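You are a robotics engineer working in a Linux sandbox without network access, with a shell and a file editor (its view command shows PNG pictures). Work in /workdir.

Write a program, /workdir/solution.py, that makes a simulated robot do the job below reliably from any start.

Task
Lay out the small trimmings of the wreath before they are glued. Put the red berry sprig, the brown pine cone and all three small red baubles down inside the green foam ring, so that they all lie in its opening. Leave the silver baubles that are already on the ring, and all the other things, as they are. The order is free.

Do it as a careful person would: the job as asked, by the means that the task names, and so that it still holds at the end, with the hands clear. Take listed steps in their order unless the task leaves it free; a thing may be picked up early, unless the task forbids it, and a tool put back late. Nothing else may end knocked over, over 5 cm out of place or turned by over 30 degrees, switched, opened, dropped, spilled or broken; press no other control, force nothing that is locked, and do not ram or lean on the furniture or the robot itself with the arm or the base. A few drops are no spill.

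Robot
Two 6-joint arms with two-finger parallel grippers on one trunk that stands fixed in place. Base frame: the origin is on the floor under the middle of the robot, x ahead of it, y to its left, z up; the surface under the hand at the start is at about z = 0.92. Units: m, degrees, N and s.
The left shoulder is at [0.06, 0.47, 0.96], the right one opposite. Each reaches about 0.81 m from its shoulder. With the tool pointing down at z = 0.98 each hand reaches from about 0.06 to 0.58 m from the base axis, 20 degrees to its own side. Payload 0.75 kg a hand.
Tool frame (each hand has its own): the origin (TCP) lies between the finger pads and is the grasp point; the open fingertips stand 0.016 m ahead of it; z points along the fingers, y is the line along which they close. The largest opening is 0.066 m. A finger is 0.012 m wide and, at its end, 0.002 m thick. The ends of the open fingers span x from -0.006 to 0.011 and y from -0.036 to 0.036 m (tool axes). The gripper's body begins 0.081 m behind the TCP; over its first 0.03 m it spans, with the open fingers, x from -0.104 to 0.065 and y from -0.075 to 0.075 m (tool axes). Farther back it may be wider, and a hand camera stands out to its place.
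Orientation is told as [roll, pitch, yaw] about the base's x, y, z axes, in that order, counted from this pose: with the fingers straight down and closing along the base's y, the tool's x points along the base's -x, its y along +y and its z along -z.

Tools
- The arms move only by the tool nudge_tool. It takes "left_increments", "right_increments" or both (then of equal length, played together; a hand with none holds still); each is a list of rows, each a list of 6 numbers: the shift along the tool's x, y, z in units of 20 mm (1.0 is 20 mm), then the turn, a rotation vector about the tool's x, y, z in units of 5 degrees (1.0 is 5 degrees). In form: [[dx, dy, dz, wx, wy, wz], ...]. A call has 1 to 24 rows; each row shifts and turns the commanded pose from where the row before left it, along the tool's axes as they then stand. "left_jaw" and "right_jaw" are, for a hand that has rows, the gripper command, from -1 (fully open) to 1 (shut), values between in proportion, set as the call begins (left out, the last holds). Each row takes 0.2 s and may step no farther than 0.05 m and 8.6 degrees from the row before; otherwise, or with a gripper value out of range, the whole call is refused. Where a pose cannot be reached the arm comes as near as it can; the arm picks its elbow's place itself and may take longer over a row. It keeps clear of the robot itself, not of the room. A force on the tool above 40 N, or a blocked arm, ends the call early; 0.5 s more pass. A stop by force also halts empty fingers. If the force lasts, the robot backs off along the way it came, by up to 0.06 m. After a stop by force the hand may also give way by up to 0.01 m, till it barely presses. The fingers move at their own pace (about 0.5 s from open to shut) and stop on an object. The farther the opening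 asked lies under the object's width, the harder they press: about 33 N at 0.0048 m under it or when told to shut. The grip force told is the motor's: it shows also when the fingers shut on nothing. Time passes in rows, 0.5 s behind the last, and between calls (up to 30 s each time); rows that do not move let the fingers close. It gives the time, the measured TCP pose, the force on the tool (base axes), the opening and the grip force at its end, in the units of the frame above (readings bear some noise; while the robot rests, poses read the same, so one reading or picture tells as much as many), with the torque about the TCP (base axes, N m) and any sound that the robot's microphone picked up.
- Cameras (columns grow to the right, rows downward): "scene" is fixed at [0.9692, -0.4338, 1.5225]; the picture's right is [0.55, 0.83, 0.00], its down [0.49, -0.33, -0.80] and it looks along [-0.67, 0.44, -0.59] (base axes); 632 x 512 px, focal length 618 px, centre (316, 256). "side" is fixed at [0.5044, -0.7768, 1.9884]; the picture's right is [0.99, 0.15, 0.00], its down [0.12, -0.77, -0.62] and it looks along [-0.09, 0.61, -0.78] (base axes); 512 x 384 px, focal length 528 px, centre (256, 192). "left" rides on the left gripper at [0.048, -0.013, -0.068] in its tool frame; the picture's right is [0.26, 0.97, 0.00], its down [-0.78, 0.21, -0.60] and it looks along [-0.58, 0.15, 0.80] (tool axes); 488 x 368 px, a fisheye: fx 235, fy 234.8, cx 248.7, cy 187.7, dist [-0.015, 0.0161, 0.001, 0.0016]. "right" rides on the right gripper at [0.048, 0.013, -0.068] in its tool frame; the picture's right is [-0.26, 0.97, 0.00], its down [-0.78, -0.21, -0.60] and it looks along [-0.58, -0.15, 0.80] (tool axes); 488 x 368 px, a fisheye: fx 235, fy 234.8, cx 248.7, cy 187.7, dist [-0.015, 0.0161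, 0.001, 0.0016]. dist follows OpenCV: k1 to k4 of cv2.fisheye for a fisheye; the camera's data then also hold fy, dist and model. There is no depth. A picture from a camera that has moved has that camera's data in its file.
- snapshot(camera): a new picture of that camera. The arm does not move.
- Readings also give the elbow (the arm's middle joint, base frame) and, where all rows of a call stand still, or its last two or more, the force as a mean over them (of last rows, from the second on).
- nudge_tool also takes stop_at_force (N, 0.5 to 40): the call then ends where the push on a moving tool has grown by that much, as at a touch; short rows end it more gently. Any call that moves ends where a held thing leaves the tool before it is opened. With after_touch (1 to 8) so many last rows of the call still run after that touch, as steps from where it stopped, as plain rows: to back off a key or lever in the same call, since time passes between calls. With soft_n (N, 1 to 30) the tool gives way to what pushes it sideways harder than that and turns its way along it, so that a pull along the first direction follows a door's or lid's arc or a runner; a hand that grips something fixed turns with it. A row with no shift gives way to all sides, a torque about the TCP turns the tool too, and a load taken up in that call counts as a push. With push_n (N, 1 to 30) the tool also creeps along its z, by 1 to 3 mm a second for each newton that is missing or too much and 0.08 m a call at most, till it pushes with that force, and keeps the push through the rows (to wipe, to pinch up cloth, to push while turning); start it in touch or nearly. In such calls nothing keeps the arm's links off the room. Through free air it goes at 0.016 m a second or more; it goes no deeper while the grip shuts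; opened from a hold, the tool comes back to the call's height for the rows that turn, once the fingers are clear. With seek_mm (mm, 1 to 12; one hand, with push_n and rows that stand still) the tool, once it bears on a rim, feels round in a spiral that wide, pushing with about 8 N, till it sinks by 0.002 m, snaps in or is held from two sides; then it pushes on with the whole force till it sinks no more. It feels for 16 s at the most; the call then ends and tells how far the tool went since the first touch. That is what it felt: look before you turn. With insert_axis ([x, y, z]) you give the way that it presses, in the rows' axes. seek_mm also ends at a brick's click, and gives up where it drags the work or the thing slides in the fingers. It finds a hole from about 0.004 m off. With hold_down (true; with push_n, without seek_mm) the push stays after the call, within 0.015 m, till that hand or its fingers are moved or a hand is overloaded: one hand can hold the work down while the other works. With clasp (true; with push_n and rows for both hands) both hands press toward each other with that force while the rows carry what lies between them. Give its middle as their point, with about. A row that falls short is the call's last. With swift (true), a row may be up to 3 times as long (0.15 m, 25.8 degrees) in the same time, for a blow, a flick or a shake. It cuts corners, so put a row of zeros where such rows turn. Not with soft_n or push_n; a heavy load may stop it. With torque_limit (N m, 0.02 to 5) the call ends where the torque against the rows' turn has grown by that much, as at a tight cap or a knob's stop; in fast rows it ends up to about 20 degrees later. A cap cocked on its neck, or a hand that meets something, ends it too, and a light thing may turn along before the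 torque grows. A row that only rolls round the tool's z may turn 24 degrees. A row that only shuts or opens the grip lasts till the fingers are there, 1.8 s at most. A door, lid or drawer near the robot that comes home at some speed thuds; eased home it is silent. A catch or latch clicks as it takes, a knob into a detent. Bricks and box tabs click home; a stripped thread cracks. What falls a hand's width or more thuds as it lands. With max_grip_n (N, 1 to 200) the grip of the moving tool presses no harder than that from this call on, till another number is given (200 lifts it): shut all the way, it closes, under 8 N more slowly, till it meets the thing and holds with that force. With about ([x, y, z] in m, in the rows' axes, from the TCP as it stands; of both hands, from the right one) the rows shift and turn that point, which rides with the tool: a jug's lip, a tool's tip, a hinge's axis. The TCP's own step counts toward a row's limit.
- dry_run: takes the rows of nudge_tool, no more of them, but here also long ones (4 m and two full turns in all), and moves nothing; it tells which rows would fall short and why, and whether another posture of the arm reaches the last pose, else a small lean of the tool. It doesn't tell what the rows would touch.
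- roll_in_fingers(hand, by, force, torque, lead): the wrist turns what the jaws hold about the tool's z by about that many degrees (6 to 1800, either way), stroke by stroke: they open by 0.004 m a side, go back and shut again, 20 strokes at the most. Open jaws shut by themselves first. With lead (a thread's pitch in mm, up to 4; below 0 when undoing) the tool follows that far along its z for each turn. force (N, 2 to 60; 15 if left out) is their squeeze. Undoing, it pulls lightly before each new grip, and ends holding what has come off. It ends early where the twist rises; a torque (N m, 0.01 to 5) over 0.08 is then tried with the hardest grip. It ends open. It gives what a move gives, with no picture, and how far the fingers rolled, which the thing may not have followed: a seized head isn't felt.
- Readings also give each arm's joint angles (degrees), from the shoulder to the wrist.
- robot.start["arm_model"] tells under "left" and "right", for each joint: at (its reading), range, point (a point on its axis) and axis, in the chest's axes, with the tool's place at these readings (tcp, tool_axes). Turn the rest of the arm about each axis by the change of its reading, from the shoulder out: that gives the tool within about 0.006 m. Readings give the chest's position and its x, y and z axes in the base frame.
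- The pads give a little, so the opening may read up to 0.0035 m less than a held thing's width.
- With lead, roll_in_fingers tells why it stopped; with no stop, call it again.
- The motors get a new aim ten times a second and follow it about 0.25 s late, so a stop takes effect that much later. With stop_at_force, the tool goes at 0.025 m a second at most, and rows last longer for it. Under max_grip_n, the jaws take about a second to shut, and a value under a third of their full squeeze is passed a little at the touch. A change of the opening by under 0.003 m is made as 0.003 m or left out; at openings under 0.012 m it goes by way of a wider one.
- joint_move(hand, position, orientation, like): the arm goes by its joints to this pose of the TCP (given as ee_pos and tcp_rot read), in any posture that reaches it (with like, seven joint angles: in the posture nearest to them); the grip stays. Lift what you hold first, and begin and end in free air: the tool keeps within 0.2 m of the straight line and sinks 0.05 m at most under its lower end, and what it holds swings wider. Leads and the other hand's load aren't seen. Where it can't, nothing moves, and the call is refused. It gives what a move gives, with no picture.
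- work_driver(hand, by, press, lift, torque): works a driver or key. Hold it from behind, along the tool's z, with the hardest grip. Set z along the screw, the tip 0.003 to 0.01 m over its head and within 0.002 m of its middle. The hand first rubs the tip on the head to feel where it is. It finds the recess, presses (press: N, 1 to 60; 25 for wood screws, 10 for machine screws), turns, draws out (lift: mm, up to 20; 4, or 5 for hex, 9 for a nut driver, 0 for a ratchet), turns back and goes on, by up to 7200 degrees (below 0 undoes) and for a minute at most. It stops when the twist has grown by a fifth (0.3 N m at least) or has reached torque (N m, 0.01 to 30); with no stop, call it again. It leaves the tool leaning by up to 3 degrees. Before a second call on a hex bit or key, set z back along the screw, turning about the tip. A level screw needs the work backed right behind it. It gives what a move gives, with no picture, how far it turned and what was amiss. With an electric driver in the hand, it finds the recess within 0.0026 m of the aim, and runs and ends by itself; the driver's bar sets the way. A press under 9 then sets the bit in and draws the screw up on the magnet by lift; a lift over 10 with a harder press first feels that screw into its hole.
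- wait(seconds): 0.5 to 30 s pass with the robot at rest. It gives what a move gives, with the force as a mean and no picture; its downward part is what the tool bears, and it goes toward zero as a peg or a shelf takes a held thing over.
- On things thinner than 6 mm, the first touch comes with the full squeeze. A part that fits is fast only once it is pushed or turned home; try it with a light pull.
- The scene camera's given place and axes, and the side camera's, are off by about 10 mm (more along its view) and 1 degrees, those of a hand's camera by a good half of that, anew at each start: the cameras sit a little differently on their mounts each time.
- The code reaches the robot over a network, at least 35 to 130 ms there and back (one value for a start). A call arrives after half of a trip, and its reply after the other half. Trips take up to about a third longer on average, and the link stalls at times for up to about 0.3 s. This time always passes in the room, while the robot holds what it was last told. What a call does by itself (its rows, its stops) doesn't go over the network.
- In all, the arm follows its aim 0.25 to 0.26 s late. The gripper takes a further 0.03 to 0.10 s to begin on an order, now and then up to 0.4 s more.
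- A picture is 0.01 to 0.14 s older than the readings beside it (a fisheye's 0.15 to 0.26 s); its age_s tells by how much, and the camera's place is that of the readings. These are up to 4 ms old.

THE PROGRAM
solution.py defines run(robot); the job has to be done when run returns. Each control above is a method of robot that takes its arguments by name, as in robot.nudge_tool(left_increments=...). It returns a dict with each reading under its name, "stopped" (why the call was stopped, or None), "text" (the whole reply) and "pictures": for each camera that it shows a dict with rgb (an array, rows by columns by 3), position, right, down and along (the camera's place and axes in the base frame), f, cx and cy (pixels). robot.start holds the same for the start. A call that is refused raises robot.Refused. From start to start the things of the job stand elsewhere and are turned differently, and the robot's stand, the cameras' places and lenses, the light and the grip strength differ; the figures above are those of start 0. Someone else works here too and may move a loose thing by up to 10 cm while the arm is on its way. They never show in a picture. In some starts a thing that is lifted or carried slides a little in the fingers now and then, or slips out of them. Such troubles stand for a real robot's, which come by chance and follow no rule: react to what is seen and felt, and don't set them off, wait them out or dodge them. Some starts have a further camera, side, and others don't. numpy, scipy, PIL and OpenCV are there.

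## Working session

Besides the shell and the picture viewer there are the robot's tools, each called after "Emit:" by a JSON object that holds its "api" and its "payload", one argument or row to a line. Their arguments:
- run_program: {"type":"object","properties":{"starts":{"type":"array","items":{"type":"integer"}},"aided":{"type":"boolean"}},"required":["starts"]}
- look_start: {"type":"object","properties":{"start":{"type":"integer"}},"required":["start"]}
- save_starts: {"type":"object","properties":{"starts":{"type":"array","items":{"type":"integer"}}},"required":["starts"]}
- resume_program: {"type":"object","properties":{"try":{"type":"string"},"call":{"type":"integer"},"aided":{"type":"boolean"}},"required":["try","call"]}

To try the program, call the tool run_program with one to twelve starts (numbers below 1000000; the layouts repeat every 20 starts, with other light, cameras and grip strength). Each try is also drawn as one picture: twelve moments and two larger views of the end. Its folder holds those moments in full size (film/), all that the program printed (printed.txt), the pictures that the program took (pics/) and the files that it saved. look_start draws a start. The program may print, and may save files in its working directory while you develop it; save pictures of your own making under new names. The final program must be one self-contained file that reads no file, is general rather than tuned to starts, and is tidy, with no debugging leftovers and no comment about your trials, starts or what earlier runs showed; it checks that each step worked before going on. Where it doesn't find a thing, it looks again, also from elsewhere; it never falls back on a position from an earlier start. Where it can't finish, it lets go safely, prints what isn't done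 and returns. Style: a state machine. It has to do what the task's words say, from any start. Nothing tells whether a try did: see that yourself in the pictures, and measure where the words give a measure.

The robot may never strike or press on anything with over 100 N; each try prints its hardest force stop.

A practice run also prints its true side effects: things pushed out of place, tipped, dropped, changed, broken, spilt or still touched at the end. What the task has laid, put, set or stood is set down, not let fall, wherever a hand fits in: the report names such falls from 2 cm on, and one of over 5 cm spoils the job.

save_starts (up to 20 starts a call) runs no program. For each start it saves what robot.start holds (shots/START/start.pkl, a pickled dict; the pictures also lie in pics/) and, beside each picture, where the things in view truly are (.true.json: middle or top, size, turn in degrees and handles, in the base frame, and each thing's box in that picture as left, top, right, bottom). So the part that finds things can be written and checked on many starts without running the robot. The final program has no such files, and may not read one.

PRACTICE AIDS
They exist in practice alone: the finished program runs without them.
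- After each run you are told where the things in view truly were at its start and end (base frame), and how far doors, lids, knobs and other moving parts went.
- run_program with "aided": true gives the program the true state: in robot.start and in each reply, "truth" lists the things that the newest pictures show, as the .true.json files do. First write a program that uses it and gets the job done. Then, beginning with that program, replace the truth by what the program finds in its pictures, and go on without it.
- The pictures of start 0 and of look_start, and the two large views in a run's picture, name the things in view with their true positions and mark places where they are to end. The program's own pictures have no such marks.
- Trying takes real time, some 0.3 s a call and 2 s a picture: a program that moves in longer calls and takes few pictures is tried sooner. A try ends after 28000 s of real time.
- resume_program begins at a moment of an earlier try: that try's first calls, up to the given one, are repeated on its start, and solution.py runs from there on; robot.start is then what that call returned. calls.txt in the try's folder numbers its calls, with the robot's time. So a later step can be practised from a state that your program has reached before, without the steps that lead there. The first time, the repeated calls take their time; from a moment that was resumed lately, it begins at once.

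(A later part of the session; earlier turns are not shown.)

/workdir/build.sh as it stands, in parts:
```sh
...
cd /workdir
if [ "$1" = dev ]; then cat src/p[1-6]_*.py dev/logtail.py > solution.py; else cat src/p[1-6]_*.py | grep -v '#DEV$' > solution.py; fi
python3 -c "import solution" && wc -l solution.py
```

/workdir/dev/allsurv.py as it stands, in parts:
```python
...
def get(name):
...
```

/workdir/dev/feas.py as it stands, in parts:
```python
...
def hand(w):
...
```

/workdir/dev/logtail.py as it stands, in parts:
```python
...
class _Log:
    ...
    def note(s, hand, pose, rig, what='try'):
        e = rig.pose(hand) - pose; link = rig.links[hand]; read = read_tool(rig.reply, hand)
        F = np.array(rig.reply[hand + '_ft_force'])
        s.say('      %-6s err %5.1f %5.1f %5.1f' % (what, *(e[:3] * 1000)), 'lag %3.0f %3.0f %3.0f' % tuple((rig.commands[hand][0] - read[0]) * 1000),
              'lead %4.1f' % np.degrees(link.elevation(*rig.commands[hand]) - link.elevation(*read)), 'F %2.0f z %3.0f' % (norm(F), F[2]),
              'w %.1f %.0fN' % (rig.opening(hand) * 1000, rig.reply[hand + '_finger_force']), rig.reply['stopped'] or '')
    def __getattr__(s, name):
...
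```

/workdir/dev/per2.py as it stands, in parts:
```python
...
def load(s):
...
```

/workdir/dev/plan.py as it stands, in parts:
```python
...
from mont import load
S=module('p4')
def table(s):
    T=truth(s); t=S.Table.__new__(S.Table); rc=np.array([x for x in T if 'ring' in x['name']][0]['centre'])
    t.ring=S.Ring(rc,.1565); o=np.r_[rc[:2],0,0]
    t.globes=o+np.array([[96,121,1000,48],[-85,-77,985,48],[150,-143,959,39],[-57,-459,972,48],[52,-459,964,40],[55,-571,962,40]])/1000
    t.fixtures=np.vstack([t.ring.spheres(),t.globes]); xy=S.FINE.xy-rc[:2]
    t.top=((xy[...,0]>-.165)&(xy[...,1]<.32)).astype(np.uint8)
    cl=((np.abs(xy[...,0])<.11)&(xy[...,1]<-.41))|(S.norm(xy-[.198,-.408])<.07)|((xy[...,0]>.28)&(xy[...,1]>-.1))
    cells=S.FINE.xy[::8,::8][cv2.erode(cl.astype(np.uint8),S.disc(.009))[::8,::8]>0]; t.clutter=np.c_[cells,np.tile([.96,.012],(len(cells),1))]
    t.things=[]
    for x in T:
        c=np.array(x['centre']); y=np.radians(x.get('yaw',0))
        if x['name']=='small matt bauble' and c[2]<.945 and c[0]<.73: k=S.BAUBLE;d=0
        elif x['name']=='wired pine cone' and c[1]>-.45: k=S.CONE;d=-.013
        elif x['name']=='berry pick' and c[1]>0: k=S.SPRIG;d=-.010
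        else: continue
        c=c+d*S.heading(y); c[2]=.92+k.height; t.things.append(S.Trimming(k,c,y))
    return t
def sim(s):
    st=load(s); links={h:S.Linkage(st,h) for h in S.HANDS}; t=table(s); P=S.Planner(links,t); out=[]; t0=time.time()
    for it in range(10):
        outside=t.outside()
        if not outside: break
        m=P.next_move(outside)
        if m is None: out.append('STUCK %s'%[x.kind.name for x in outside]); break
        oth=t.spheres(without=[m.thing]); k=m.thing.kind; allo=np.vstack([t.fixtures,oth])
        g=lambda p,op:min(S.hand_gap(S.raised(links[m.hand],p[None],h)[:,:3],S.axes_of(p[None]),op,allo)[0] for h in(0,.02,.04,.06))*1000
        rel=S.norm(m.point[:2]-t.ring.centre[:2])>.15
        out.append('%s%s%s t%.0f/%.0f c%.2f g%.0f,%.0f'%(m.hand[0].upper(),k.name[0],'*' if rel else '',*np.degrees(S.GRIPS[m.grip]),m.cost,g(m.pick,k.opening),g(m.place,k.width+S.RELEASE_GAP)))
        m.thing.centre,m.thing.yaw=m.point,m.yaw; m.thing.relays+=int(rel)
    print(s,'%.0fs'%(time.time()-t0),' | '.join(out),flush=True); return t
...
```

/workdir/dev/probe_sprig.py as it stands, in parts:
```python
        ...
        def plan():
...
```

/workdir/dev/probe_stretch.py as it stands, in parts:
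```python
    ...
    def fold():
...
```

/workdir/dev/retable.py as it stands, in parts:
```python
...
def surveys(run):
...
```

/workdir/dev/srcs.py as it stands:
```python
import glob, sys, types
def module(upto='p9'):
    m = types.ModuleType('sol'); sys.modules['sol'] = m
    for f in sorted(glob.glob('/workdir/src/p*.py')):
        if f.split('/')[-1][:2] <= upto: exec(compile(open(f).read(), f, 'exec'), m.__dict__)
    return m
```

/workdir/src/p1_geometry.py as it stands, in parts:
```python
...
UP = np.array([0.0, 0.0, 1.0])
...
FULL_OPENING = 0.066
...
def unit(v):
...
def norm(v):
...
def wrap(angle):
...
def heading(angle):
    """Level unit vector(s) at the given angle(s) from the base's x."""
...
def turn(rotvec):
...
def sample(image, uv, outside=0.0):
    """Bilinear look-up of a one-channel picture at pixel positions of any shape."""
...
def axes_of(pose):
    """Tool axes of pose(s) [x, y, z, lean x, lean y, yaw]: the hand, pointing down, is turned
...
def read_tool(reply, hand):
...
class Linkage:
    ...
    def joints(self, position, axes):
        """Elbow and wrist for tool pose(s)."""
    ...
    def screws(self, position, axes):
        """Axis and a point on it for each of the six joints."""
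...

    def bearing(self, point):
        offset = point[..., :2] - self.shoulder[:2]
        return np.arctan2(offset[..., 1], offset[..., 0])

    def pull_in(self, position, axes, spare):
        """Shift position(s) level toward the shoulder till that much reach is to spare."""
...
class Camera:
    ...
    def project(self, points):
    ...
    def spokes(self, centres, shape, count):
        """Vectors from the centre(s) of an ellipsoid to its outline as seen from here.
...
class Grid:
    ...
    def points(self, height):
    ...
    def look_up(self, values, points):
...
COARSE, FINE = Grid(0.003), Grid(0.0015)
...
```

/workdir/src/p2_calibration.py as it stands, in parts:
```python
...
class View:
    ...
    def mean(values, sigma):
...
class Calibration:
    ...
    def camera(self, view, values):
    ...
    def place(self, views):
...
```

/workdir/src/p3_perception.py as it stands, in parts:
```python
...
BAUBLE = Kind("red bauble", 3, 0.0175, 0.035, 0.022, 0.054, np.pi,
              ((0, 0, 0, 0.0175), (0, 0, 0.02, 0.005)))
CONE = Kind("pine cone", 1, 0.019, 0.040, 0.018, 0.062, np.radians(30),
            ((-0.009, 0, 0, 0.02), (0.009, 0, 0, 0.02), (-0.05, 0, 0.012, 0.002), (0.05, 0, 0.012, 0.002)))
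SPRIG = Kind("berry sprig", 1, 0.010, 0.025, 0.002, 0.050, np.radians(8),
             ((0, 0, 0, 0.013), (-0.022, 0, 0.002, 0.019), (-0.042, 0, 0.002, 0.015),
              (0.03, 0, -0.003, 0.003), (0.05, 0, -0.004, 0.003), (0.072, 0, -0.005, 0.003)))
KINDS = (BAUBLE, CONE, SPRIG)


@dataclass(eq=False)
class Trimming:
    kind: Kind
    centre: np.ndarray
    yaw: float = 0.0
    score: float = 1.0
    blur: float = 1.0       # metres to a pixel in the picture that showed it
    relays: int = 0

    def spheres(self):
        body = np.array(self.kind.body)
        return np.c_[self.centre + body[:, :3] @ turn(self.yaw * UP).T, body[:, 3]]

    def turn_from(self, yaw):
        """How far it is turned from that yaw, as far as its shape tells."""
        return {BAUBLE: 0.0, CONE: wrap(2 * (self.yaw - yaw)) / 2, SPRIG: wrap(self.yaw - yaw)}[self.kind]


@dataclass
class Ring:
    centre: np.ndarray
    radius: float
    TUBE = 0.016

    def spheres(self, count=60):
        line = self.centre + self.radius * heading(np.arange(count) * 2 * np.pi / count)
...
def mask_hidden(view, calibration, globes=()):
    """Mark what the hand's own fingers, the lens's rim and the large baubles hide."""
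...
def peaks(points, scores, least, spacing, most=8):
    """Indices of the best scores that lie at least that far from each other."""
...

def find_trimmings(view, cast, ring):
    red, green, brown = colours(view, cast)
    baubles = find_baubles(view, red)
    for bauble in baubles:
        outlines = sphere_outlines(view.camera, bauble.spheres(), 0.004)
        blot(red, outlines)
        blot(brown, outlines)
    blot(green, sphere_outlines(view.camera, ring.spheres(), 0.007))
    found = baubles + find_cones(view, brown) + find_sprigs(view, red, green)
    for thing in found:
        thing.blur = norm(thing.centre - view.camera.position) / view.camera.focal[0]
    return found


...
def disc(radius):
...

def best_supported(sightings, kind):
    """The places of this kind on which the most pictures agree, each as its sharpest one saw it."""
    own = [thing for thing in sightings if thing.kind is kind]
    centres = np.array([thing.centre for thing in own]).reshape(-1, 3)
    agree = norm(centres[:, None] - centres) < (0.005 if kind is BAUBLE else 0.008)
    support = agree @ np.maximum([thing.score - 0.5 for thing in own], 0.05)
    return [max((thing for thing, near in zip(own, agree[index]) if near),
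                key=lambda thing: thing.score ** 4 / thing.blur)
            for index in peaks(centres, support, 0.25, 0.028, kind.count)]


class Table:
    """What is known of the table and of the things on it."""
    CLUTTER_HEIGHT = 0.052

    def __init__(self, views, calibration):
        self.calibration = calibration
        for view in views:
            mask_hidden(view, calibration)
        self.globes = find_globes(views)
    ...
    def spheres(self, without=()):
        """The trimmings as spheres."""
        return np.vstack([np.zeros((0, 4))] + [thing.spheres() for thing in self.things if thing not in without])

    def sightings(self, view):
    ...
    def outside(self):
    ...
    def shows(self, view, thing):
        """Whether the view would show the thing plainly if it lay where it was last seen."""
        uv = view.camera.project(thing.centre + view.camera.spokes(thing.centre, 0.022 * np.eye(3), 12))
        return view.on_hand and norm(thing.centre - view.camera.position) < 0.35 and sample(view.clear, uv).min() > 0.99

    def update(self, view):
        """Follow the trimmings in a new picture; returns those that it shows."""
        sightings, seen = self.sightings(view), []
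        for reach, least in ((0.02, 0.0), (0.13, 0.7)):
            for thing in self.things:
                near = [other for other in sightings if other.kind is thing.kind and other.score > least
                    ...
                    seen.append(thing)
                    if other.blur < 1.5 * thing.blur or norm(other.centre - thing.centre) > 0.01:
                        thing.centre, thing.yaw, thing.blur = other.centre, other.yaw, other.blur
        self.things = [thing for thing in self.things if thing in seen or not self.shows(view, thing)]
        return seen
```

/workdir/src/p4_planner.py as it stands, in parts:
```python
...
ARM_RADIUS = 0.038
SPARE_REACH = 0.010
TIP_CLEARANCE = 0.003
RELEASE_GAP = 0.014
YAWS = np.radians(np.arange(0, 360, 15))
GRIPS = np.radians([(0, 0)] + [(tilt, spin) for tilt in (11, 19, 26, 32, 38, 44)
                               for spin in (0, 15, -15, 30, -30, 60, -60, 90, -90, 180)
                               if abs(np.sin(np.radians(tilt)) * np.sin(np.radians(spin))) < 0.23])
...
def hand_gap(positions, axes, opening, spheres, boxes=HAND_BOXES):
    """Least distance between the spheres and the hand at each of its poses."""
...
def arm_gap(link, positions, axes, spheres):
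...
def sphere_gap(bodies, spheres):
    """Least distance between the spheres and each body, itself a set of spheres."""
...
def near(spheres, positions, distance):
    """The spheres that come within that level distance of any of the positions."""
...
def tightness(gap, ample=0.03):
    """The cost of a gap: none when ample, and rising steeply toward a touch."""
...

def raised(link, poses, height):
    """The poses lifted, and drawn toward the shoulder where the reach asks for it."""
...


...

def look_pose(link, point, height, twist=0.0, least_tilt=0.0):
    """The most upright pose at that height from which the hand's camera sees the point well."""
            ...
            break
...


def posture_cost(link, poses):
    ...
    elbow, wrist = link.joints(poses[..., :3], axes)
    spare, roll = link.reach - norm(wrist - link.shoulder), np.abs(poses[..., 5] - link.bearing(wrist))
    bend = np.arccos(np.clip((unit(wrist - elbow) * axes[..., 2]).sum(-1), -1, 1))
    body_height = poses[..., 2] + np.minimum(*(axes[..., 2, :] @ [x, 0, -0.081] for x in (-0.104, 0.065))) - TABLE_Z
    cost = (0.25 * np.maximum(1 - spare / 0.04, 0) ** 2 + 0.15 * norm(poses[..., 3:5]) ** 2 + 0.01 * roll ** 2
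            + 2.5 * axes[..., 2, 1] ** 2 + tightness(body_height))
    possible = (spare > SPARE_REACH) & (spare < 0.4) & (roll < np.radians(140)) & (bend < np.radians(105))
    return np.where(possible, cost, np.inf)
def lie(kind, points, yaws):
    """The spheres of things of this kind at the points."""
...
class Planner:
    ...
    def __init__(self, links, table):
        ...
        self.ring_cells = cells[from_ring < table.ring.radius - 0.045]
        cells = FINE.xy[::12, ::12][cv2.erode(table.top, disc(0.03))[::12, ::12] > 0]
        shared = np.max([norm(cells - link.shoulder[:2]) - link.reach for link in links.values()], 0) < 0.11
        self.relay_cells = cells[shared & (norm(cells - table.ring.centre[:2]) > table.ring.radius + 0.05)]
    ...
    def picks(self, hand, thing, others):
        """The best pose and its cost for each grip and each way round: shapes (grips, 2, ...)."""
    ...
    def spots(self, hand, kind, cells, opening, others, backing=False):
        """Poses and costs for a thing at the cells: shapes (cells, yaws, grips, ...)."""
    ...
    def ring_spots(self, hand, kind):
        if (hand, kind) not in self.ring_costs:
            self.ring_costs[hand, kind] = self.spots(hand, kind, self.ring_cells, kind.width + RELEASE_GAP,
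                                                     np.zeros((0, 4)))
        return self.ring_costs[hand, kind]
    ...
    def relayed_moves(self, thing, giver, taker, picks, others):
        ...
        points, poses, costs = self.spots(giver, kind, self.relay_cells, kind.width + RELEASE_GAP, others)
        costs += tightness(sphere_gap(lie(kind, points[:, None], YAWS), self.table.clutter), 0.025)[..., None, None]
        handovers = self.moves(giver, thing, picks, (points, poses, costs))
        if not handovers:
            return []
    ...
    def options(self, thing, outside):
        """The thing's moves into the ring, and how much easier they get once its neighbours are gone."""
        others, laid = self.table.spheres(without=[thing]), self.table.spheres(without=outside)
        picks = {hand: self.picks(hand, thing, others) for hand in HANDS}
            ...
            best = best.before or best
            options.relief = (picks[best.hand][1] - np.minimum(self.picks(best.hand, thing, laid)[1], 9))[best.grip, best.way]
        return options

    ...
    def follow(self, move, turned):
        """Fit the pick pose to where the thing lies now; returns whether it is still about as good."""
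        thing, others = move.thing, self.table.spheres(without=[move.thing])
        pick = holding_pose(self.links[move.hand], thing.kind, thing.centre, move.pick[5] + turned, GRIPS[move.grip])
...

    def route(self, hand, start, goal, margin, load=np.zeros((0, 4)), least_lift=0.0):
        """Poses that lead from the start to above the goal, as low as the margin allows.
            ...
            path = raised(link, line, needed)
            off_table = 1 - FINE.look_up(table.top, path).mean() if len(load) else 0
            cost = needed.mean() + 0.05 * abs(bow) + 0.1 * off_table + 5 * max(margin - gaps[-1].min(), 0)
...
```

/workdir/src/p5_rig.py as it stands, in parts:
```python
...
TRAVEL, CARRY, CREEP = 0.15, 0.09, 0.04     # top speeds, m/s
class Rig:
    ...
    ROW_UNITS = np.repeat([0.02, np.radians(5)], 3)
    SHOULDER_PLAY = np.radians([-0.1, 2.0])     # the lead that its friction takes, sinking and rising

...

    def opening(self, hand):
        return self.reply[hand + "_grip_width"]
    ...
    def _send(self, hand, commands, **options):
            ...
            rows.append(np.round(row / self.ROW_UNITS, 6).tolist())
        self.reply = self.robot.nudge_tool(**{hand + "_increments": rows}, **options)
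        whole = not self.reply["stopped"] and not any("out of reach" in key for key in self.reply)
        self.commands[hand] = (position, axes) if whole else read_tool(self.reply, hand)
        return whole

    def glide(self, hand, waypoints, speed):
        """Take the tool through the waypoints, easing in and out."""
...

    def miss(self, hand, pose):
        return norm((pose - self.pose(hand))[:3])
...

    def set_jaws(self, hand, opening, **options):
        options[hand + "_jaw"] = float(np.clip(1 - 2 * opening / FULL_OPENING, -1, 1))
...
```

View /workdir/dev/a.png

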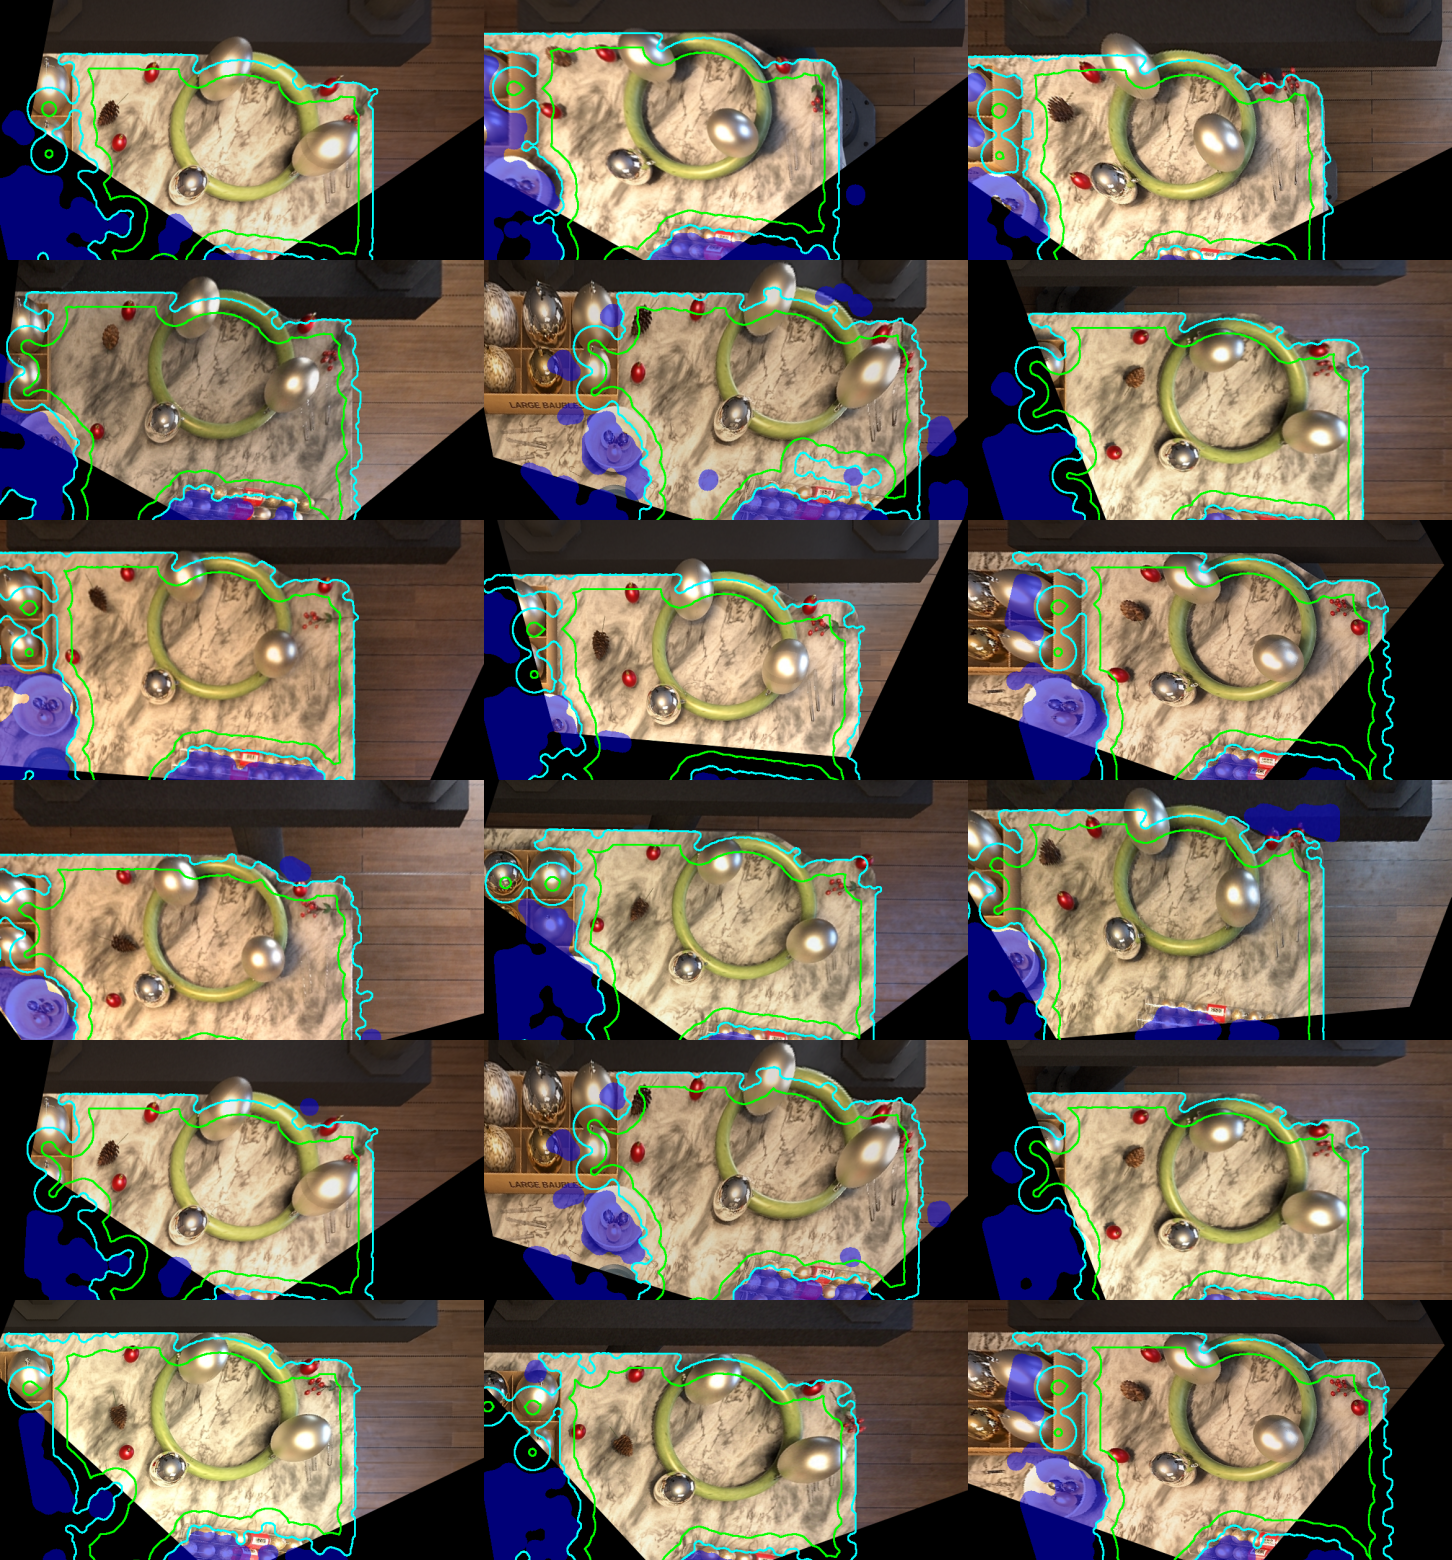

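```bash
cd /workdir && python3 - <<'EOF'
p='src/p4_planner.py'; s=open(p).read()
s=s.replace('''        cells = FINE.xy[::12, ::12][cv2.erode(table.top, disc(0.03))[::12, ::12] > 0]
''','''        cells = FINE.xy[::10, ::10][table.inland[::10, ::10] > 0.03]
''')
s=s.replace('''        costs += tightness(sphere_gap(lie(kind, points[:, None], YAWS), self.table.clutter), 0.025)[..., None, None]
''','''        costs += tightness(sphere_gap(lie(kind, points[:, None], YAWS), self.table.clutter), 0.025)[..., None, None]
        costs += tightness(FINE.look_up(self.table.inland, points), 0.07)[:, None, None, None]
''')
s=s.replace("off_table = 1 - FINE.look_up(table.top, path).mean() if len(load) else 0","off_table = (FINE.look_up(table.inland, path) < 0.03).mean() if len(load) else 0")
open(p,'w').write(s)
p='dev/plan.py'; s=open(p).read()
s=s.replace("t.top=((xy[...,0]>-.165)&(xy[...,1]<.32)).astype(np.uint8)","top=(((xy[...,0]>-.18)&(xy[...,1]<.0))|(S.norm(xy)<.18)|((xy[...,0]>-.11)&(xy[...,1]<.32))); t.inland=S.FINE.step*S.ndimage.distance_transform_edt(top)")
s=s.replace("S=module('p4')","S=module('p4')\nimport os\nif 'SP' in os.environ: S.SPARE_REACH=float(os.environ['SP'])")
s=s.replace("out.append('%s%s%s t%.0f/%.0f c%.2f g%.0f,%.0f'%(m.hand[0].upper(),k.name[0],'*' if rel else '',","out.append('%s%s%s t%.0f/%.0f c%.2f g%.0f,%.0f'%(m.hand[0].upper(),k.name[0],'*(%.0f,%.0f)'%tuple((m.point-t.ring.centre)[:2]*100) if rel else '',")
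open(p,'w').write(s)
EOF
cd dev; (SP=0.010 python3 plan.py 5 7 13 18 0 6 10 12 14 17 > /tmp/p1.txt & SP=0.024 python3 plan.py 5 7 13 18 0 6 10 12 14 17 > /tmp/p2.txt; wait); cat /tmp/p1.txt; echo; cat /tmp/p2.txt
```

```text
5 22s Rr*(-6,-25) t11/180 c0.02 g34,35 | Lr t19/0 c0.06 g29,26 | Rp*(-13,-23) t11/180 c0.13 g32,29 | Lr t0/0 c0.02 g30,24 | Lb t0/0 c0.03 g74,24 | Lp t19/15 c0.10 g29,22 | Lr t26/15 c0.22 g25,11
7 8s Rp t44/0 c0.78 g23,9 | Rr t32/0 c1.04 g60,4 | Rr*(-14,-18) t19/0 c0.18 g48,29 | Lr t44/0 c0.42 g18,24 | Lb t26/0 c0.10 g31,23 | Lr t11/15 c0.02 g27,20
13 17s Rp t38/-15 c0.82 g34,8 | Rr*(-10,-27) t11/0 c0.02 g69,27 | Lr t32/0 c0.22 g19,26 | Lr t38/0 c0.31 g42,18 | Lr t0/0 c0.05 g27,20 | Lb t19/0 c0.11 g40,13
18 6s Rp t44/0 c0.92 g17,9 | Rr*(-14,-18) t19/0 c0.18 g48,29 | Lr t44/0 c0.42 g18,24 | Lr t19/0 c0.05 g29,23 | Lb t11/180 c0.12 g75,24 | Rr t32/0 c1.05 g32,4
0 7s Rr t32/0 c0.36 g47,16 | Rp t38/-15 c0.72 g20,16 | Lr t19/0 c0.07 g32,19 | Lb t32/0 c0.32 g84,14 | Rr t26/0 c0.41 g47,14
6 10s Lr t44/0 c0.49 g21,20 | Lb t19/0 c0.08 g26,22 | Lr t11/-15 c0.05 g34,22 | Rp t38/-15 c0.46 g24,15 | Rr t19/15 c0.39 g49,14
10 6s Rr t44/0 c0.35 g53,21 | Rp t38/-15 c0.63 g44,16 | Rr t32/-15 c0.40 g31,17 | Lb t32/0 c0.30 g31,12 | Lr t19/0 c0.07 g32,19
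12 6s Rr t44/0 c0.35 g57,21 | Rp t26/0 c0.53 g30,8 | Rr t44/0 c0.64 g38,13 | Lr t26/-15 c0.14 g32,22 | Lb t11/180 c0.11 g89,20
14 4s Lb t32/0 c0.14 g31,24 | Rp t38/0 c0.54 g22,15 | Rr t26/0 c0.58 g53,9 | Lr t26/-15 c0.32 g32,16 | Rr t19/30 c0.84 g34,9
17 5s Rr t44/0 c0.44 g51,15 | Rr t44/0 c0.54 g25,17 | Lb t32/0 c0.22 g31,18 | Rp t32/-15 c0.58 g29,11 | Lr t26/15 c0.41 g33,11

5 14s Rr*(-7,-25) t11/180 c0.02 g34,27 | Rp*(-13,-32) t11/15 c0.18 g28,33 | Lr t0/0 c0.01 g30,29 | Lr t26/0 c0.15 g22,19 | Lp t38/0 c0.27 g22,24 | Lr t26/0 c0.16 g23,17 | Lb t11/180 c0.04 g70,24
7 8s Rp t44/15 c1.23 g26,5 | Rr*(-14,-19) t11/0 c0.16 g31,31 | Lr t44/15 c0.65 g15,19 | Rr*(-14,-19) t26/0 c0.21 g58,47 | Lb t19/0 c0.08 g31,23 | Lr t44/15 c0.76 g15,16 | Lr t0/0 c0.01 g30,17
13 16s Lr t0/0 c0.02 g27,23 | Rr*(-15,-15) t19/0 c0.41 g59,17 | Lr t26/-30 c0.34 g26,20 | Rp*(-12,-26) t0/0 c0.03 g55,62 | Lb t19/0 c0.12 g75,21 | Lr t26/15 c0.28 g17,20 | Lp t38/0 c0.29 g33,15
18 7s Rp t44/15 c1.52 g16,5 | Rr*(-14,-19) t11/0 c0.16 g31,31 | Lr t44/-15 c0.63 g15,23 | Rr*(-14,-19) t11/0 c0.18 g28,31 | Lr t44/15 c0.85 g15,13 | Lr t11/15 c0.07 g31,21 | Lb t26/0 c0.17 g75,14
0 5s Lb t19/0 c0.04 g42,31 | Lr t19/180 c0.14 g28,19 | Rp t32/-15 c0.51 g19,16 | Rr t32/-15 c0.94 g35,6 | Rr t19/15 c0.64 g43,9
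6 9s Rr t44/0 c0.42 g24,19 | Rp t32/15 c0.60 g45,13 | Rr*(-15,-21) t11/0 c0.27 g31,34 | Lr t44/0 c0.25 g26,25 | Lb t26/0 c0.10 g25,24 | Lr t11/15 c0.02 g27,20
10 5s Rp t32/-15 c0.41 g45,16 | Lb t19/0 c0.05 g31,29 | Rr t32/-15 c0.94 g31,6 | Lr t19/180 c0.09 g28,23 | Rr t19/15 c0.64 g43,9
12 6s Lb t19/0 c0.05 g36,29 | Lr t19/180 c0.09 g28,23 | Rp t32/-15 c0.43 g26,16 | Rr t19/15 c0.66 g32,9 | Rr t32/-15 c0.94 g55,6
14 4s Lb t32/0 c0.14 g31,24 | Lr t26/-15 c0.34 g32,14 | Rr t26/-15 c0.68 g55,9 | Rp t44/15 c0.80 g29,9 | Rr t32/15 c0.77 g42,7
17 5s Rr t38/0 c0.58 g23,10 | Rp t44/-15 c0.71 g31,13 | Lb t38/0 c0.47 g31,10 | Rr t32/15 c0.77 g54,7 | Lr t38/-15 c0.33 g32,14
```

```bash
cd /workdir/dev && python3 - <<'EOF'
s=open('plan.py').read()
a=s.index("        g=lambda"); b=s.index("        m.thing.centre,m.thing.yaw=")
s=s[:a]+'''        L=links[m.hand]
        g=lambda p,op:'%.0f/%.0f/%.0f s%.0f'%(*[min(99,1000*min(S.hand_gap(S.raised(L,p[None],h)[:,:3],S.axes_of(p[None]),op,o)[0] for h in(0,.02,.04,.06))) for o in (t.globes,t.ring.spheres(),oth)],min(99,1000*(L.reach-S.norm(L.joints(p[:3],S.axes_of(p))[1]-L.shoulder))))
        rel=S.norm(m.point[:2]-t.ring.centre[:2])>.15
        if m.cost>.3 or rel: out.append('%s%s(%.0f,%.0f) t%.0f/%.0f c%.2f [%s > %s]'%(m.hand[0].upper(),k.name[0],*(m.point-t.ring.centre)[:2]*100,*np.degrees(S.GRIPS[m.grip]),m.cost,g(m.pick,k.opening),g(m.place,k.width+S.RELEASE_GAP)))
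        else: out.append(m.hand[0].upper()+k.name[0])
'''+s[b:]
open('plan.py','w').write(s)
EOF
(SP=0.010 python3 plan.py 5 7 13 18 0 6 10 12 14 17 > /tmp/p1.txt & SP=0.010 python3 plan.py 1 2 3 4 8 9 11 15 16 19 > /tmp/p2.txt; wait); cat /tmp/p1.txt; echo; cat /tmp/p2.txt
```

```text
5 23s Rr(-6,-25) t11/180 c0.02 [34/86/53 s50 > 51/40/35 s40] | Lr | Rp(-13,-23) t11/180 c0.13 [32/99/42 s99 > 41/50/29 s85] | Lr | Lb | Lp | Lr
7 6s Rp(9,-3) t44/0 c0.78 [71/23/45 s55 > 13/9/99 s11] | Rr(3,-9) t32/0 c1.04 [60/80/99 s56 > 8/4/10 s19] | Rr(-14,-18) t19/0 c0.18 [48/60/99 s99 > 29/38/99 s99] | Lr(-1,0) t44/0 c0.42 [21/18/99 s14 > 24/26/51 s99] | Lb | Lr
13 17s Rp(6,-5) t38/-15 c0.82 [37/61/34 s99 > 11/8/99 s15] | Rr(-10,-27) t11/0 c0.02 [69/96/99 s38 > 67/96/27 s99] | Lr | Lr(2,7) t38/0 c0.31 [42/42/99 s15 > 21/21/18 s99] | Lr | Lb
18 7s Rp(9,-3) t44/0 c0.92 [38/17/21 s99 > 13/9/99 s11] | Rr(-14,-18) t19/0 c0.18 [48/60/99 s99 > 29/38/99 s99] | Lr(-1,0) t44/0 c0.42 [21/18/99 s14 > 24/26/51 s99] | Lr | Lb | Rr(3,-9) t32/0 c1.05 [32/98/99 s99 > 8/4/10 s19]
0 6s Rr(7,-4) t32/0 c0.36 [71/59/47 s99 > 16/18/99 s21] | Rp(-2,9) t38/-15 c0.72 [53/79/20 s99 > 16/17/81 s11] | Lr | Lb(5,3) t32/0 c0.32 [99/84/99 s99 > 21/57/14 s12] | Rr(3,-9) t26/0 c0.41 [47/85/99 s99 > 16/14/20 s13]
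6 10s Lr(-7,1) t44/0 c0.49 [21/34/83 s14 > 22/20/67 s99] | Lb | Lr | Rp(8,-2) t38/-15 c0.46 [42/86/24 s99 > 20/17/15 s24] | Rr(4,-9) t19/15 c0.39 [49/90/99 s99 > 16/14/23 s17]
10 5s Rr(9,0) t44/0 c0.35 [70/57/53 s99 > 23/21/96 s13] | Rp(-2,9) t38/-15 c0.63 [44/73/53 s99 > 16/17/80 s11] | Rr(6,-4) t32/-15 c0.40 [49/31/99 s99 > 17/18/24 s25] | Lb | Lr
12 6s Rr(9,0) t44/0 c0.35 [70/57/99 s99 > 23/21/94 s13] | Rp(6,-7) t26/0 c0.53 [83/41/30 s99 > 12/8/36 s23] | Rr(0,8) t44/0 c0.64 [38/83/99 s99 > 13/24/58 s13] | Lr | Lb
14 4s Lb | Rp(8,-3) t38/0 c0.54 [45/50/22 s96 > 15/16/20 s13] | Rr(-10,3) t26/0 c0.58 [65/53/99 s99 > 15/9/19 s14] | Lr(-1,9) t26/-15 c0.32 [99/32/92 s99 > 17/16/19 s35] | Rr(4,-10) t19/30 c0.84 [34/99/99 s99 > 13/9/22 s11]
17 4s Rr(-0,9) t44/0 c0.44 [64/51/99 s99 > 27/15/69 s13] | Rr(7,1) t44/0 c0.54 [25/58/31 s43 > 17/26/58 s11] | Lb | Rp(6,-5) t32/-15 c0.58 [64/29/99 s48 > 14/11/23 s17] | Lr(-10,2) t26/15 c0.41 [99/33/90 s99 > 18/11/19 s40]

1 8s Rr | Lb | Rp | Rr | Lr
2 5s Rr | Rp | Rr | Lr | Lb(-2,1) t26/0 c0.51 [75/54/99 s79 > 23/46/14 s11]
3 7s Lb | Rr | Lr | Rp | Rr
4 7s Lb | Lr | Rr | Rr | Rp
8 7s Rp | Lb | Lr | Rr | Rr
9 7s Rr | Lr | Rr | Rp | Lb
11 7s Lb | Lr | Rr | Rr | Rp
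15 8s Lb | Lr | Rr | Rp | Rr
16 7s Rr | Rp | Rr | Lr | Lb
19 8s Rr | Lr | Lb(-1,-2) t32/180 c0.30 [80/60/99 s99 > 21/17/7 s25] | Rp | Rr
```

```bash
cd /workdir/dev && cat > cone.py <<'EOF'
from allsurv import *
rows=[]
for run in sys.argv[2:]:
    links,cal,SV,other=surveys(run); t=get(run)[3]; t.calibration=cal
    for v in SV[0]+[v for v in other if v.on_hand]:
        T=[x for x in (v.truth or []) if x['name']=='wired pine cone' and x['centre'][1]>-.45]
        if not T: continue
        T=T[0]; y=np.radians(T['yaw']); c=np.array(T['centre'])-.013*S.heading(y)
        if v.on_hand and v.tag!='SURVEY': S.mask_hidden(v,cal,t.globes); cal.place([v])
        for f in t.sightings(v):
            if f.kind is S.CONE and S.norm((f.centre-c)[:2])<.03:
                e=(f.centre-c)@S.turn(y*S.UP)*1000; d=v.camera.position-c
                rows.append((run[4:],v.name[0],v.tag[:3],round(S.norm(d)*1000),round(np.degrees(np.arcsin(d[2]/S.norm(d)))),round(e[0]),round(e[1]),round(np.degrees(f.turn_from(y))),round(float(f.score),2)))
pickle.dump(rows,open(sys.argv[1],'wb'))
EOF
(python3 cone.py /tmp/c1.pkl 009_start0 009_start5 009_start8 & python3 cone.py /tmp/c2.pkl 009_start7 009_start12 009_start13; wait); python3 -c "
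import pickle
R=pickle.load(open('/tmp/c1.pkl','rb'))+pickle.load(open('/tmp/c2.pkl','rb'))
import itertools
for k,g in itertools.groupby(R,lambda r:r[0]): print(k,' '.join('%s%s:%d/%d(%d,%d,%d)%.1f'%(r[1],r[2][0],r[3]//10,*r[4:]) for r in g))
"
```

```text
start0 sS:75/49(-2,-2,7)0.9 sS:114/66(-5,1,-10)0.8 rS:27/72(0,0,7)0.9 rS:24/87(-3,-1,-8)0.9 rS:24/78(-1,-2,0)0.9 rA:23/26(4,-2,-65)0.8 rA:18/52(2,1,55)0.8 rA:14/74(-2,-1,-23)0.8 rA:18/50(0,-2,3)0.9 rA:18/51(0,-2,-1)0.9 rA:12/44(1,-2,-4)0.8 rR:29/52(5,7,35)0.7
start5 sS:98/38(0,2,11)0.9 sS:148/31(-2,0,27)0.7 rS:26/82(-2,2,0)0.8 rS:25/76(-3,2,-2)0.8 rA:20/63(-2,1,5)0.8 rA:15/49(0,1,-5)0.9 rR:29/63(0,3,-1)0.8 lA:27/34(1,4,-30)0.6 lA:22/26(1,7,-54)0.6 rA:19/84(-2,2,-2)0.8 rA:13/79(-1,2,-6)0.8 rR:26/76(-4,0,-6)0.8 lA:18/59(-1,2,-5)0.6 lR:29/58(-5,-7,-31)0.8 lA:39/28(-2,-3,13)0.8 lR:35/47(-4,-6,-14)0.9 lR:32/53(-5,-5,-13)0.9
start8 sS:76/62(-4,-1,-4)0.9 sS:105/42(-3,-2,5)0.9 lS:62/24(-5,-3,17)0.8 rS:30/59(-1,-1,-4)0.9 rS:26/75(-3,-1,-1)0.9 rS:25/70(-1,-2,4)0.9 rS:33/56(-2,-1,6)0.9 rA:18/49(0,-1,1)0.9 rA:13/42(-1,-1,-1)0.9 rR:28/54(0,1,1)0.9 rA:31/32(4,0,27)0.8 rR:31/49(0,0,2)0.9 lA:36/28(-4,-2,32)0.8 lR:35/43(-5,2,8)0.9
start7 sS:85/62(3,-2,5)0.9 sS:95/46(4,-1,-17)0.9 lS:58/26(10,-6,-55)0.8 rS:28/64(2,-3,13)0.8 rS:26/66(2,-3,1)0.9 rS:29/65(-2,-5,16)0.9 rA:23/45(4,0,15)0.9 rA:18/34(1,-1,3)0.8 rR:31/51(3,-3,10)0.8 rA:16/34(9,-6,-9)0.8 rA:12/23(7,-2,-24)0.8 lA:32/26(12,-1,-13)0.7 lA:32/26(-15,-5,38)0.7 rA:17/32(9,-6,-15)0.8 rA:12/21(14,-6,-15)0.7 rR:14/42(4,1,0)0.8 lA:34/27(21,8,47)0.7 lA:34/27(5,-3,9)0.8 lA:35/24(12,-1,32)0.6
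start12 sS:76/58(3,2,-10)0.9 sS:123/37(4,1,0)0.9 lS:63/24(-3,-6,5)0.8 rS:31/57(4,1,-5)0.9 rS:27/66(5,1,-1)0.9 rS:25/66(4,1,3)0.9 rS:34/51(4,0,20)0.9 rA:19/38(6,0,-7)0.9 rA:13/28(6,1,-15)0.9 rR:31/46(7,1,4)0.8 lA:40/23(-4,-7,4)0.8 lR:38/42(4,-2,18)0.8 rR:33/44(7,1,-2)0.8 lR:34/44(6,-1,19)0.8
start13 sS:108/40(6,-2,4)0.9 sS:81/60(0,-4,13)0.8 rS:28/70(0,-1,-3)0.8 rS:26/70(0,-2,5)0.8 rS:29/68(1,3,-25)0.8 lA:25/28(-2,2,-9)0.9 lR:38/36(5,-1,-14)0.9 rA:18/76(1,-2,-1)0.8 rA:12/68(1,-2,-1)0.8 rR:27/67(1,-1,-7)0.8 rA:19/44(-1,-1,-1)0.8 rA:13/36(6,-2,-4)0.8 rR:28/52(-1,-4,-15)0.7 rA:28/34(4,-3,-5)0.8 rR:38/41(-4,-1,-6)0.8 lR:33/50(-1,-6,-15)0.7 lR:30/51(1,-5,-8)0.8 lA:41/26(-3,-11,34)0.7
```

```bash
cd /workdir && python3 - <<'EOF'
def edit(p, pairs):
    s=open(p).read()
    for a,b in pairs:
        assert s.count(a)==1,(p,a,s.count(a))
        s=s.replace(a,b)
    open(p,'w').write(s)
def between(p,a,b,new):
    s=open(p).read(); i=s.index(a); j=s.index(b,i) if b else len(s); open(p,'w').write(s[:i]+new+s[j:])

edit('src/p1_geometry.py',[('''    def bearing(self, point):''','''    def folded(self, position, axes, rise, bend):
        """The tool's position, its axes kept, once the shoulder has risen and the elbow has bent."""
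        (elbow, wrist), level = self.joints(position, axes), self.screws(position, axes)[1][0]
        arm = elbow - self.shoulder + turn(bend * level) @ (wrist - elbow)
        return self.shoulder + turn(-rise * level) @ arm + position - wrist

    def spare(self, position, axes):
        """How much farther the arm could stretch."""
        return self.reach - norm(position - self.hand * axes[..., 2] - self.shoulder)

    def bearing(self, point):''')])

edit('src/p3_perception.py',[
('''    blur: float = 1.0       # metres to a pixel in the picture that showed it
''','''    doubt: float = 1.0      # how far off its centre may be
'''),
('''SPRIG: wrap(self.yaw - yaw)}[self.kind]
''','''SPRIG: wrap(self.yaw - yaw)}[self.kind]

    def merge(self, sightings):
        """Take the mean of what was known and of the sightings, each by its worth."""
        group = [self, *sightings]
        weights = np.array([thing.doubt for thing in group]) ** -2
        self.centre = np.average([thing.centre for thing in group], 0, weights)
        self.yaw += np.average([thing.turn_from(self.yaw) for thing in group], 0, weights)
        self.doubt = min(thing.doubt for thing in group)
'''),
('''        thing.blur = norm(thing.centre - view.camera.position) / view.camera.focal[0]
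    return found
''','''        sight = view.camera.position - thing.centre
        thing.doubt = ((0.0007 + norm(sight) / view.camera.focal[0]) / unit(sight)[2] ** 2
                       / max(clear_share(view, thing), 0.4) ** 3)
    return found
'''),
('''def find_trimmings(''','''def clear_share(view, thing):
    """How much of the thing's surroundings the view shows."""
    outline = thing.centre + view.camera.spokes(thing.centre, 0.022 * np.eye(3), 12)
    return sample(view.clear, view.camera.project(outline)).mean()


def find_trimmings('''),
('''        return np.vstack([np.zeros((0, 4))] + [thing.spheres() for thing in self.things if thing not in without])
''','''        return np.vstack([NO_SPHERES] + [thing.spheres() for thing in self.things if thing not in without])

    def obstacles(self, without=()):
        """The same, but a bauble outside the ring counts as larger: a touch would send it rolling."""
        loose = [thing.spheres() + [0, 0, 0, 0.005] for thing in self.outside()
                 if thing.kind is BAUBLE and thing not in without]
        return np.vstack([self.spheres(without), *loose])
'''),
('''        uv = view.camera.project(thing.centre + view.camera.spokes(thing.centre, 0.022 * np.eye(3), 12))
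        return view.on_hand and norm(thing.centre - view.camera.position) < 0.35 and sample(view.clear, uv).min() > 0.99
''','''        sight = view.camera.position - thing.centre
        return norm(sight) < 0.35 and unit(sight)[2] > 0.45 and clear_share(view, thing) > 0.999
'''),
('''                    if other.blur < 1.5 * thing.blur or norm(other.centre - thing.centre) > 0.01:
                        thing.centre, thing.yaw, thing.blur = other.centre, other.yaw, other.blur
''','''                    if norm(other.centre - thing.centre) > 0.005 + 2 * other.doubt:
                        thing.doubt = 1.0
                    thing.merge([other])
'''),
('''KINDS = (BAUBLE, CONE, SPRIG)
''','''KINDS = (BAUBLE, CONE, SPRIG)
NO_SPHERES = np.zeros((0, 4))
'''),
])
between('src/p3_perception.py','def best_supported','class Table:','''def best_supported(sightings, kind):
    """The things of this kind on which the most pictures agree."""
    own = [thing for thing in sightings if thing.kind is kind]
    centres = np.array([thing.centre for thing in own]).reshape(-1, 3)
    agree = norm(centres[:, None] - centres) < (0.005 if kind is BAUBLE else 0.008)
    support = agree @ np.maximum([thing.score - 0.5 for thing in own], 0.05)
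    things = []
    for index in peaks(centres, support, 0.25, 0.028, kind.count):
        best, *rest = sorted((own[i] for i in np.flatnonzero(agree[index])), key=lambda thing: thing.doubt)
        best.merge([thing for thing in rest if abs(thing.turn_from(best.yaw)) < 0.6])
        things.append(best)
    return things


''')

edit('src/p4_planner.py',[
('SPARE_REACH = 0.010\n','LEAST_SPARE, EASY_SPARE = 0.012, 0.024      # reach left over at the limit, and where the arm moves freely\n'),
('''    cost = (0.25 * np.maximum(1 - spare / 0.04, 0) ** 2 + 0.15 * norm(poses[..., 3:5]) ** 2 + 0.01 * roll ** 2
            + 2.5 * axes[..., 2, 1] ** 2 + tightness(body_height))
    possible = (spare > SPARE_REACH)''','''    cost = (0.25 * tightness(spare, 0.04) + 0.15 * norm(poses[..., 3:5]) ** 2 + 0.01 * roll ** 2
            + 2.5 * axes[..., 2, 1] ** 2 + tightness(body_height))
    possible = (spare > LEAST_SPARE)'''),
('''spare, roll = link.reach - norm(wrist - link.shoulder), np.abs''','''spare, roll = link.spare(poses[..., :3], axes), np.abs'''),
('''            self.ring_costs[hand, kind] = self.spots(hand, kind, self.ring_cells, kind.width + RELEASE_GAP,
                                                     np.zeros((0, 4)))''','''            self.ring_costs[hand, kind] = self.spots(hand, kind, self.ring_cells, kind.width + RELEASE_GAP, NO_SPHERES)'''),
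('''        costs += tightness(sphere_gap(lie(kind, points[:, None], YAWS), self.table.clutter), 0.025)[..., None, None]
        costs += tightness(FINE.look_up(self.table.inland, points), 0.07)[:, None, None, None]
''','''        room = np.minimum(sphere_gap(lie(kind, points[:, None], YAWS), np.vstack([self.table.clutter, others])),
                          FINE.look_up(self.table.inland, points)[:, None] - kind.height)
        costs += tightness(room, 0.07 if kind is CONE else 0.05)[..., None, None]
'''),
('others, laid = self.table.spheres(without=[thing]), self.table.spheres(without=outside)','others, laid = self.table.obstacles(without=[thing]), self.table.spheres(without=outside)'),
('''            options.relief = (picks[best.hand][1] - np.minimum(self.picks(best.hand, thing, laid)[1], 9))[best.grip, best.way]
''','''            alone = self.picks(best.hand, thing, laid)[1]
            options.relief = picks[best.hand][1][best.grip, best.way] - min(alone[best.grip, best.way], 9)
            if thing.kind is not BAUBLE:
                options.relief += tightness(sphere_gap(thing.spheres(), others), 0.02)
'''),
('thing, others = move.thing, self.table.spheres(without=[move.thing])','thing, others = move.thing, self.table.obstacles(without=[move.thing])'),
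])
between('src/p4_planner.py','def raised(','def look_pose','''def shifted(link, poses, axes, shift):
    """The poses shifted, and drawn toward the shoulder so that a stretched arm stretches no farther."""
    spare = np.clip(link.spare(poses[..., :3], axes), 0.005, EASY_SPARE)
    position = link.pull_in(poses[..., :3] + shift, axes, spare)
    return np.concatenate([position, np.broadcast_to(poses[..., 3:], position.shape)], -1)


def raised(link, poses, height):
    return shifted(link, poses, axes_of(poses), np.multiply.outer(height, UP))


def backed(link, poses, distance):
    """The poses drawn back along the fingers."""
    axes = axes_of(poses)
    return shifted(link, poses, axes, -distance * axes[..., 2])


''')
between('src/p4_planner.py','    def route(',None,'''    def route(self, hand, start, goal, margin, load=NO_SPHERES, least_lift=0.0):
        """Poses that lead from the start to above the goal, as low as the margin allows.

        The load is the thing in the hand, as spheres in the tool frame; it is kept over the table."""
        link, table = self.links[hand], self.table
        share, lifts = np.linspace(0, 1, 21)[:, None], np.arange(least_lift, 0.2, 0.008)
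        aside = np.r_[np.cross(UP, goal[:3] - start[:3]), 0, 0, 0]
        spares = np.linspace(*(min(link.spare(pose[:3], axes_of(pose)), EASY_SPARE) for pose in (start, goal)), len(share))
        best_cost, best_path = np.inf, None
        for bow in (0.0, 0.15, -0.15, 0.3, -0.3) + ((0.5, -0.5, 0.7, -0.7) if len(load) else ()):
            line = start + share * (goal - start) + bow * 4 * share * (1 - share) * aside
            line[:, :3] = link.pull_in(line[:, :3], axes_of(line), spares)
            poses = np.array([raised(link, line, lift) for lift in lifts]).reshape(-1, 6)
            positions, axes = poses[:, :3], axes_of(poses)
            spheres = near(np.vstack([table.fixtures, table.spheres(), table.clutter]), poses, 0.14)
            bodies = np.concatenate([positions[:, None] + load[:, :3] @ np.swapaxes(axes, 1, 2),
                                     np.broadcast_to(load[:, 3:], (len(poses), len(load), 1))], -1)
            opening = 2 * load[0, 3] if len(load) else FULL_OPENING
            gaps = np.min([hand_gap(positions, axes, opening, spheres), sphere_gap(bodies, spheres),
                           arm_gap(link, positions, axes, table.globes)], 0).reshape(len(lifts), -1)
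            gaps = np.minimum.accumulate(gaps[::-1])[::-1]
            needed = lifts[(gaps >= np.minimum(margin, gaps[-1])).argmax(0)]
            apart = norm(line[:, None, :2] - line[:, :2])
            needed = (needed - 0.8 * np.maximum(apart - norm(np.diff(line[:, :2], axis=0)).max(), 0)).max(1)
            path = raised(link, line, needed)
            cost = needed.mean() + 0.03 * abs(bow) + 5 * max(margin - gaps[-1].min(), 0)
            if len(load):
                cost += 0.5 * needed.max() + 0.15 * (FINE.look_up(table.inland, path) < 0.03).mean()
            if cost < best_cost:
                best_cost, best_path = cost, path
        return best_path
''')

edit('src/p5_rig.py',[
('''    def opening(self, hand):''','''    def spare(self, hand):
        return self.links[hand].spare(*read_tool(self.reply, hand))

    def opening(self, hand):'''),
('''        self.reply = self.robot.nudge_tool(**{hand + "_increments": rows}, **options)
''','''        try:
            self.reply = self.robot.nudge_tool(**{hand + "_increments": rows}, **options)
        except self.robot.Refused:
            return False
'''),
('''    SHOULDER_PLAY =''','''    TOUCH_FORCE = 13                            # upward, more than the joints' friction feigns
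    SHOULDER_PLAY ='''),
])
between('src/p5_rig.py','    def miss(','    def set_jaws','''    def fold(self, hand, least_spare):
        """Bend an arm that has less reach to spare than that, one joint at a time.

        Drawn straight in, a stretched arm's friction reads as a force that stops it."""
        link, pose = self.links[hand], self.pose(hand)
        if self.spare(hand) >= least_spare:
            return
        now, wanted = 2 * np.arccos(1 - np.maximum([self.spare(hand), least_spare + 0.008], 0) / link.reach)
        rise = (wanted - now) / 2 + 0.07
        for angles in (np.linspace([0, 0], [rise, 0], 5), np.linspace([rise, 0], [rise - 0.03, wanted - now], 5)):
            path = [np.r_[link.folded(pose[:3], axes_of(pose), *pair), pose[3:]] for pair in angles[1:]]
            if not self.glide(hand, path, CARRY):
                return
            self.robot.note(hand, path[-1], self, 'fold')  #DEV

    def miss(self, hand, pose):
        return norm((pose - self.pose(hand))[:3])

    def settle(self, hand, pose, tolerance, tries):
        """Creep to a pose, correcting till the tool is that near, bears on something or the tries
        are used up. Returns whether it came within 0.012 m."""
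        for _ in range(tries):
            if self.miss(hand, pose) < tolerance or self.reply[hand + "_ft_force"][2] > self.TOUCH_FORCE:
                break
            whole = self.glide(hand, pose, CREEP)
            self.robot.note(hand, pose, self)  #DEV
            if not whole and self.spare(hand) > EASY_SPARE:
                break
        return self.miss(hand, pose) < max(tolerance, 0.012)

''')
edit('dev/logtail.py',[("'w %.1f %.0fN' %","'s %.0f' % min(99, 1000 * rig.spare(hand)), 'w %.1f %.0fN' %"),("rig.reply['stopped'] or '')","(rig.reply['stopped'] or '')[:60])")])
EOF
grep -n "SPARE_REACH" src/* dev/plan.py
```

```text
dev/plan.py:7:if 'SP' in os.environ: S.SPARE_REACH=float(os.environ['SP'])
```

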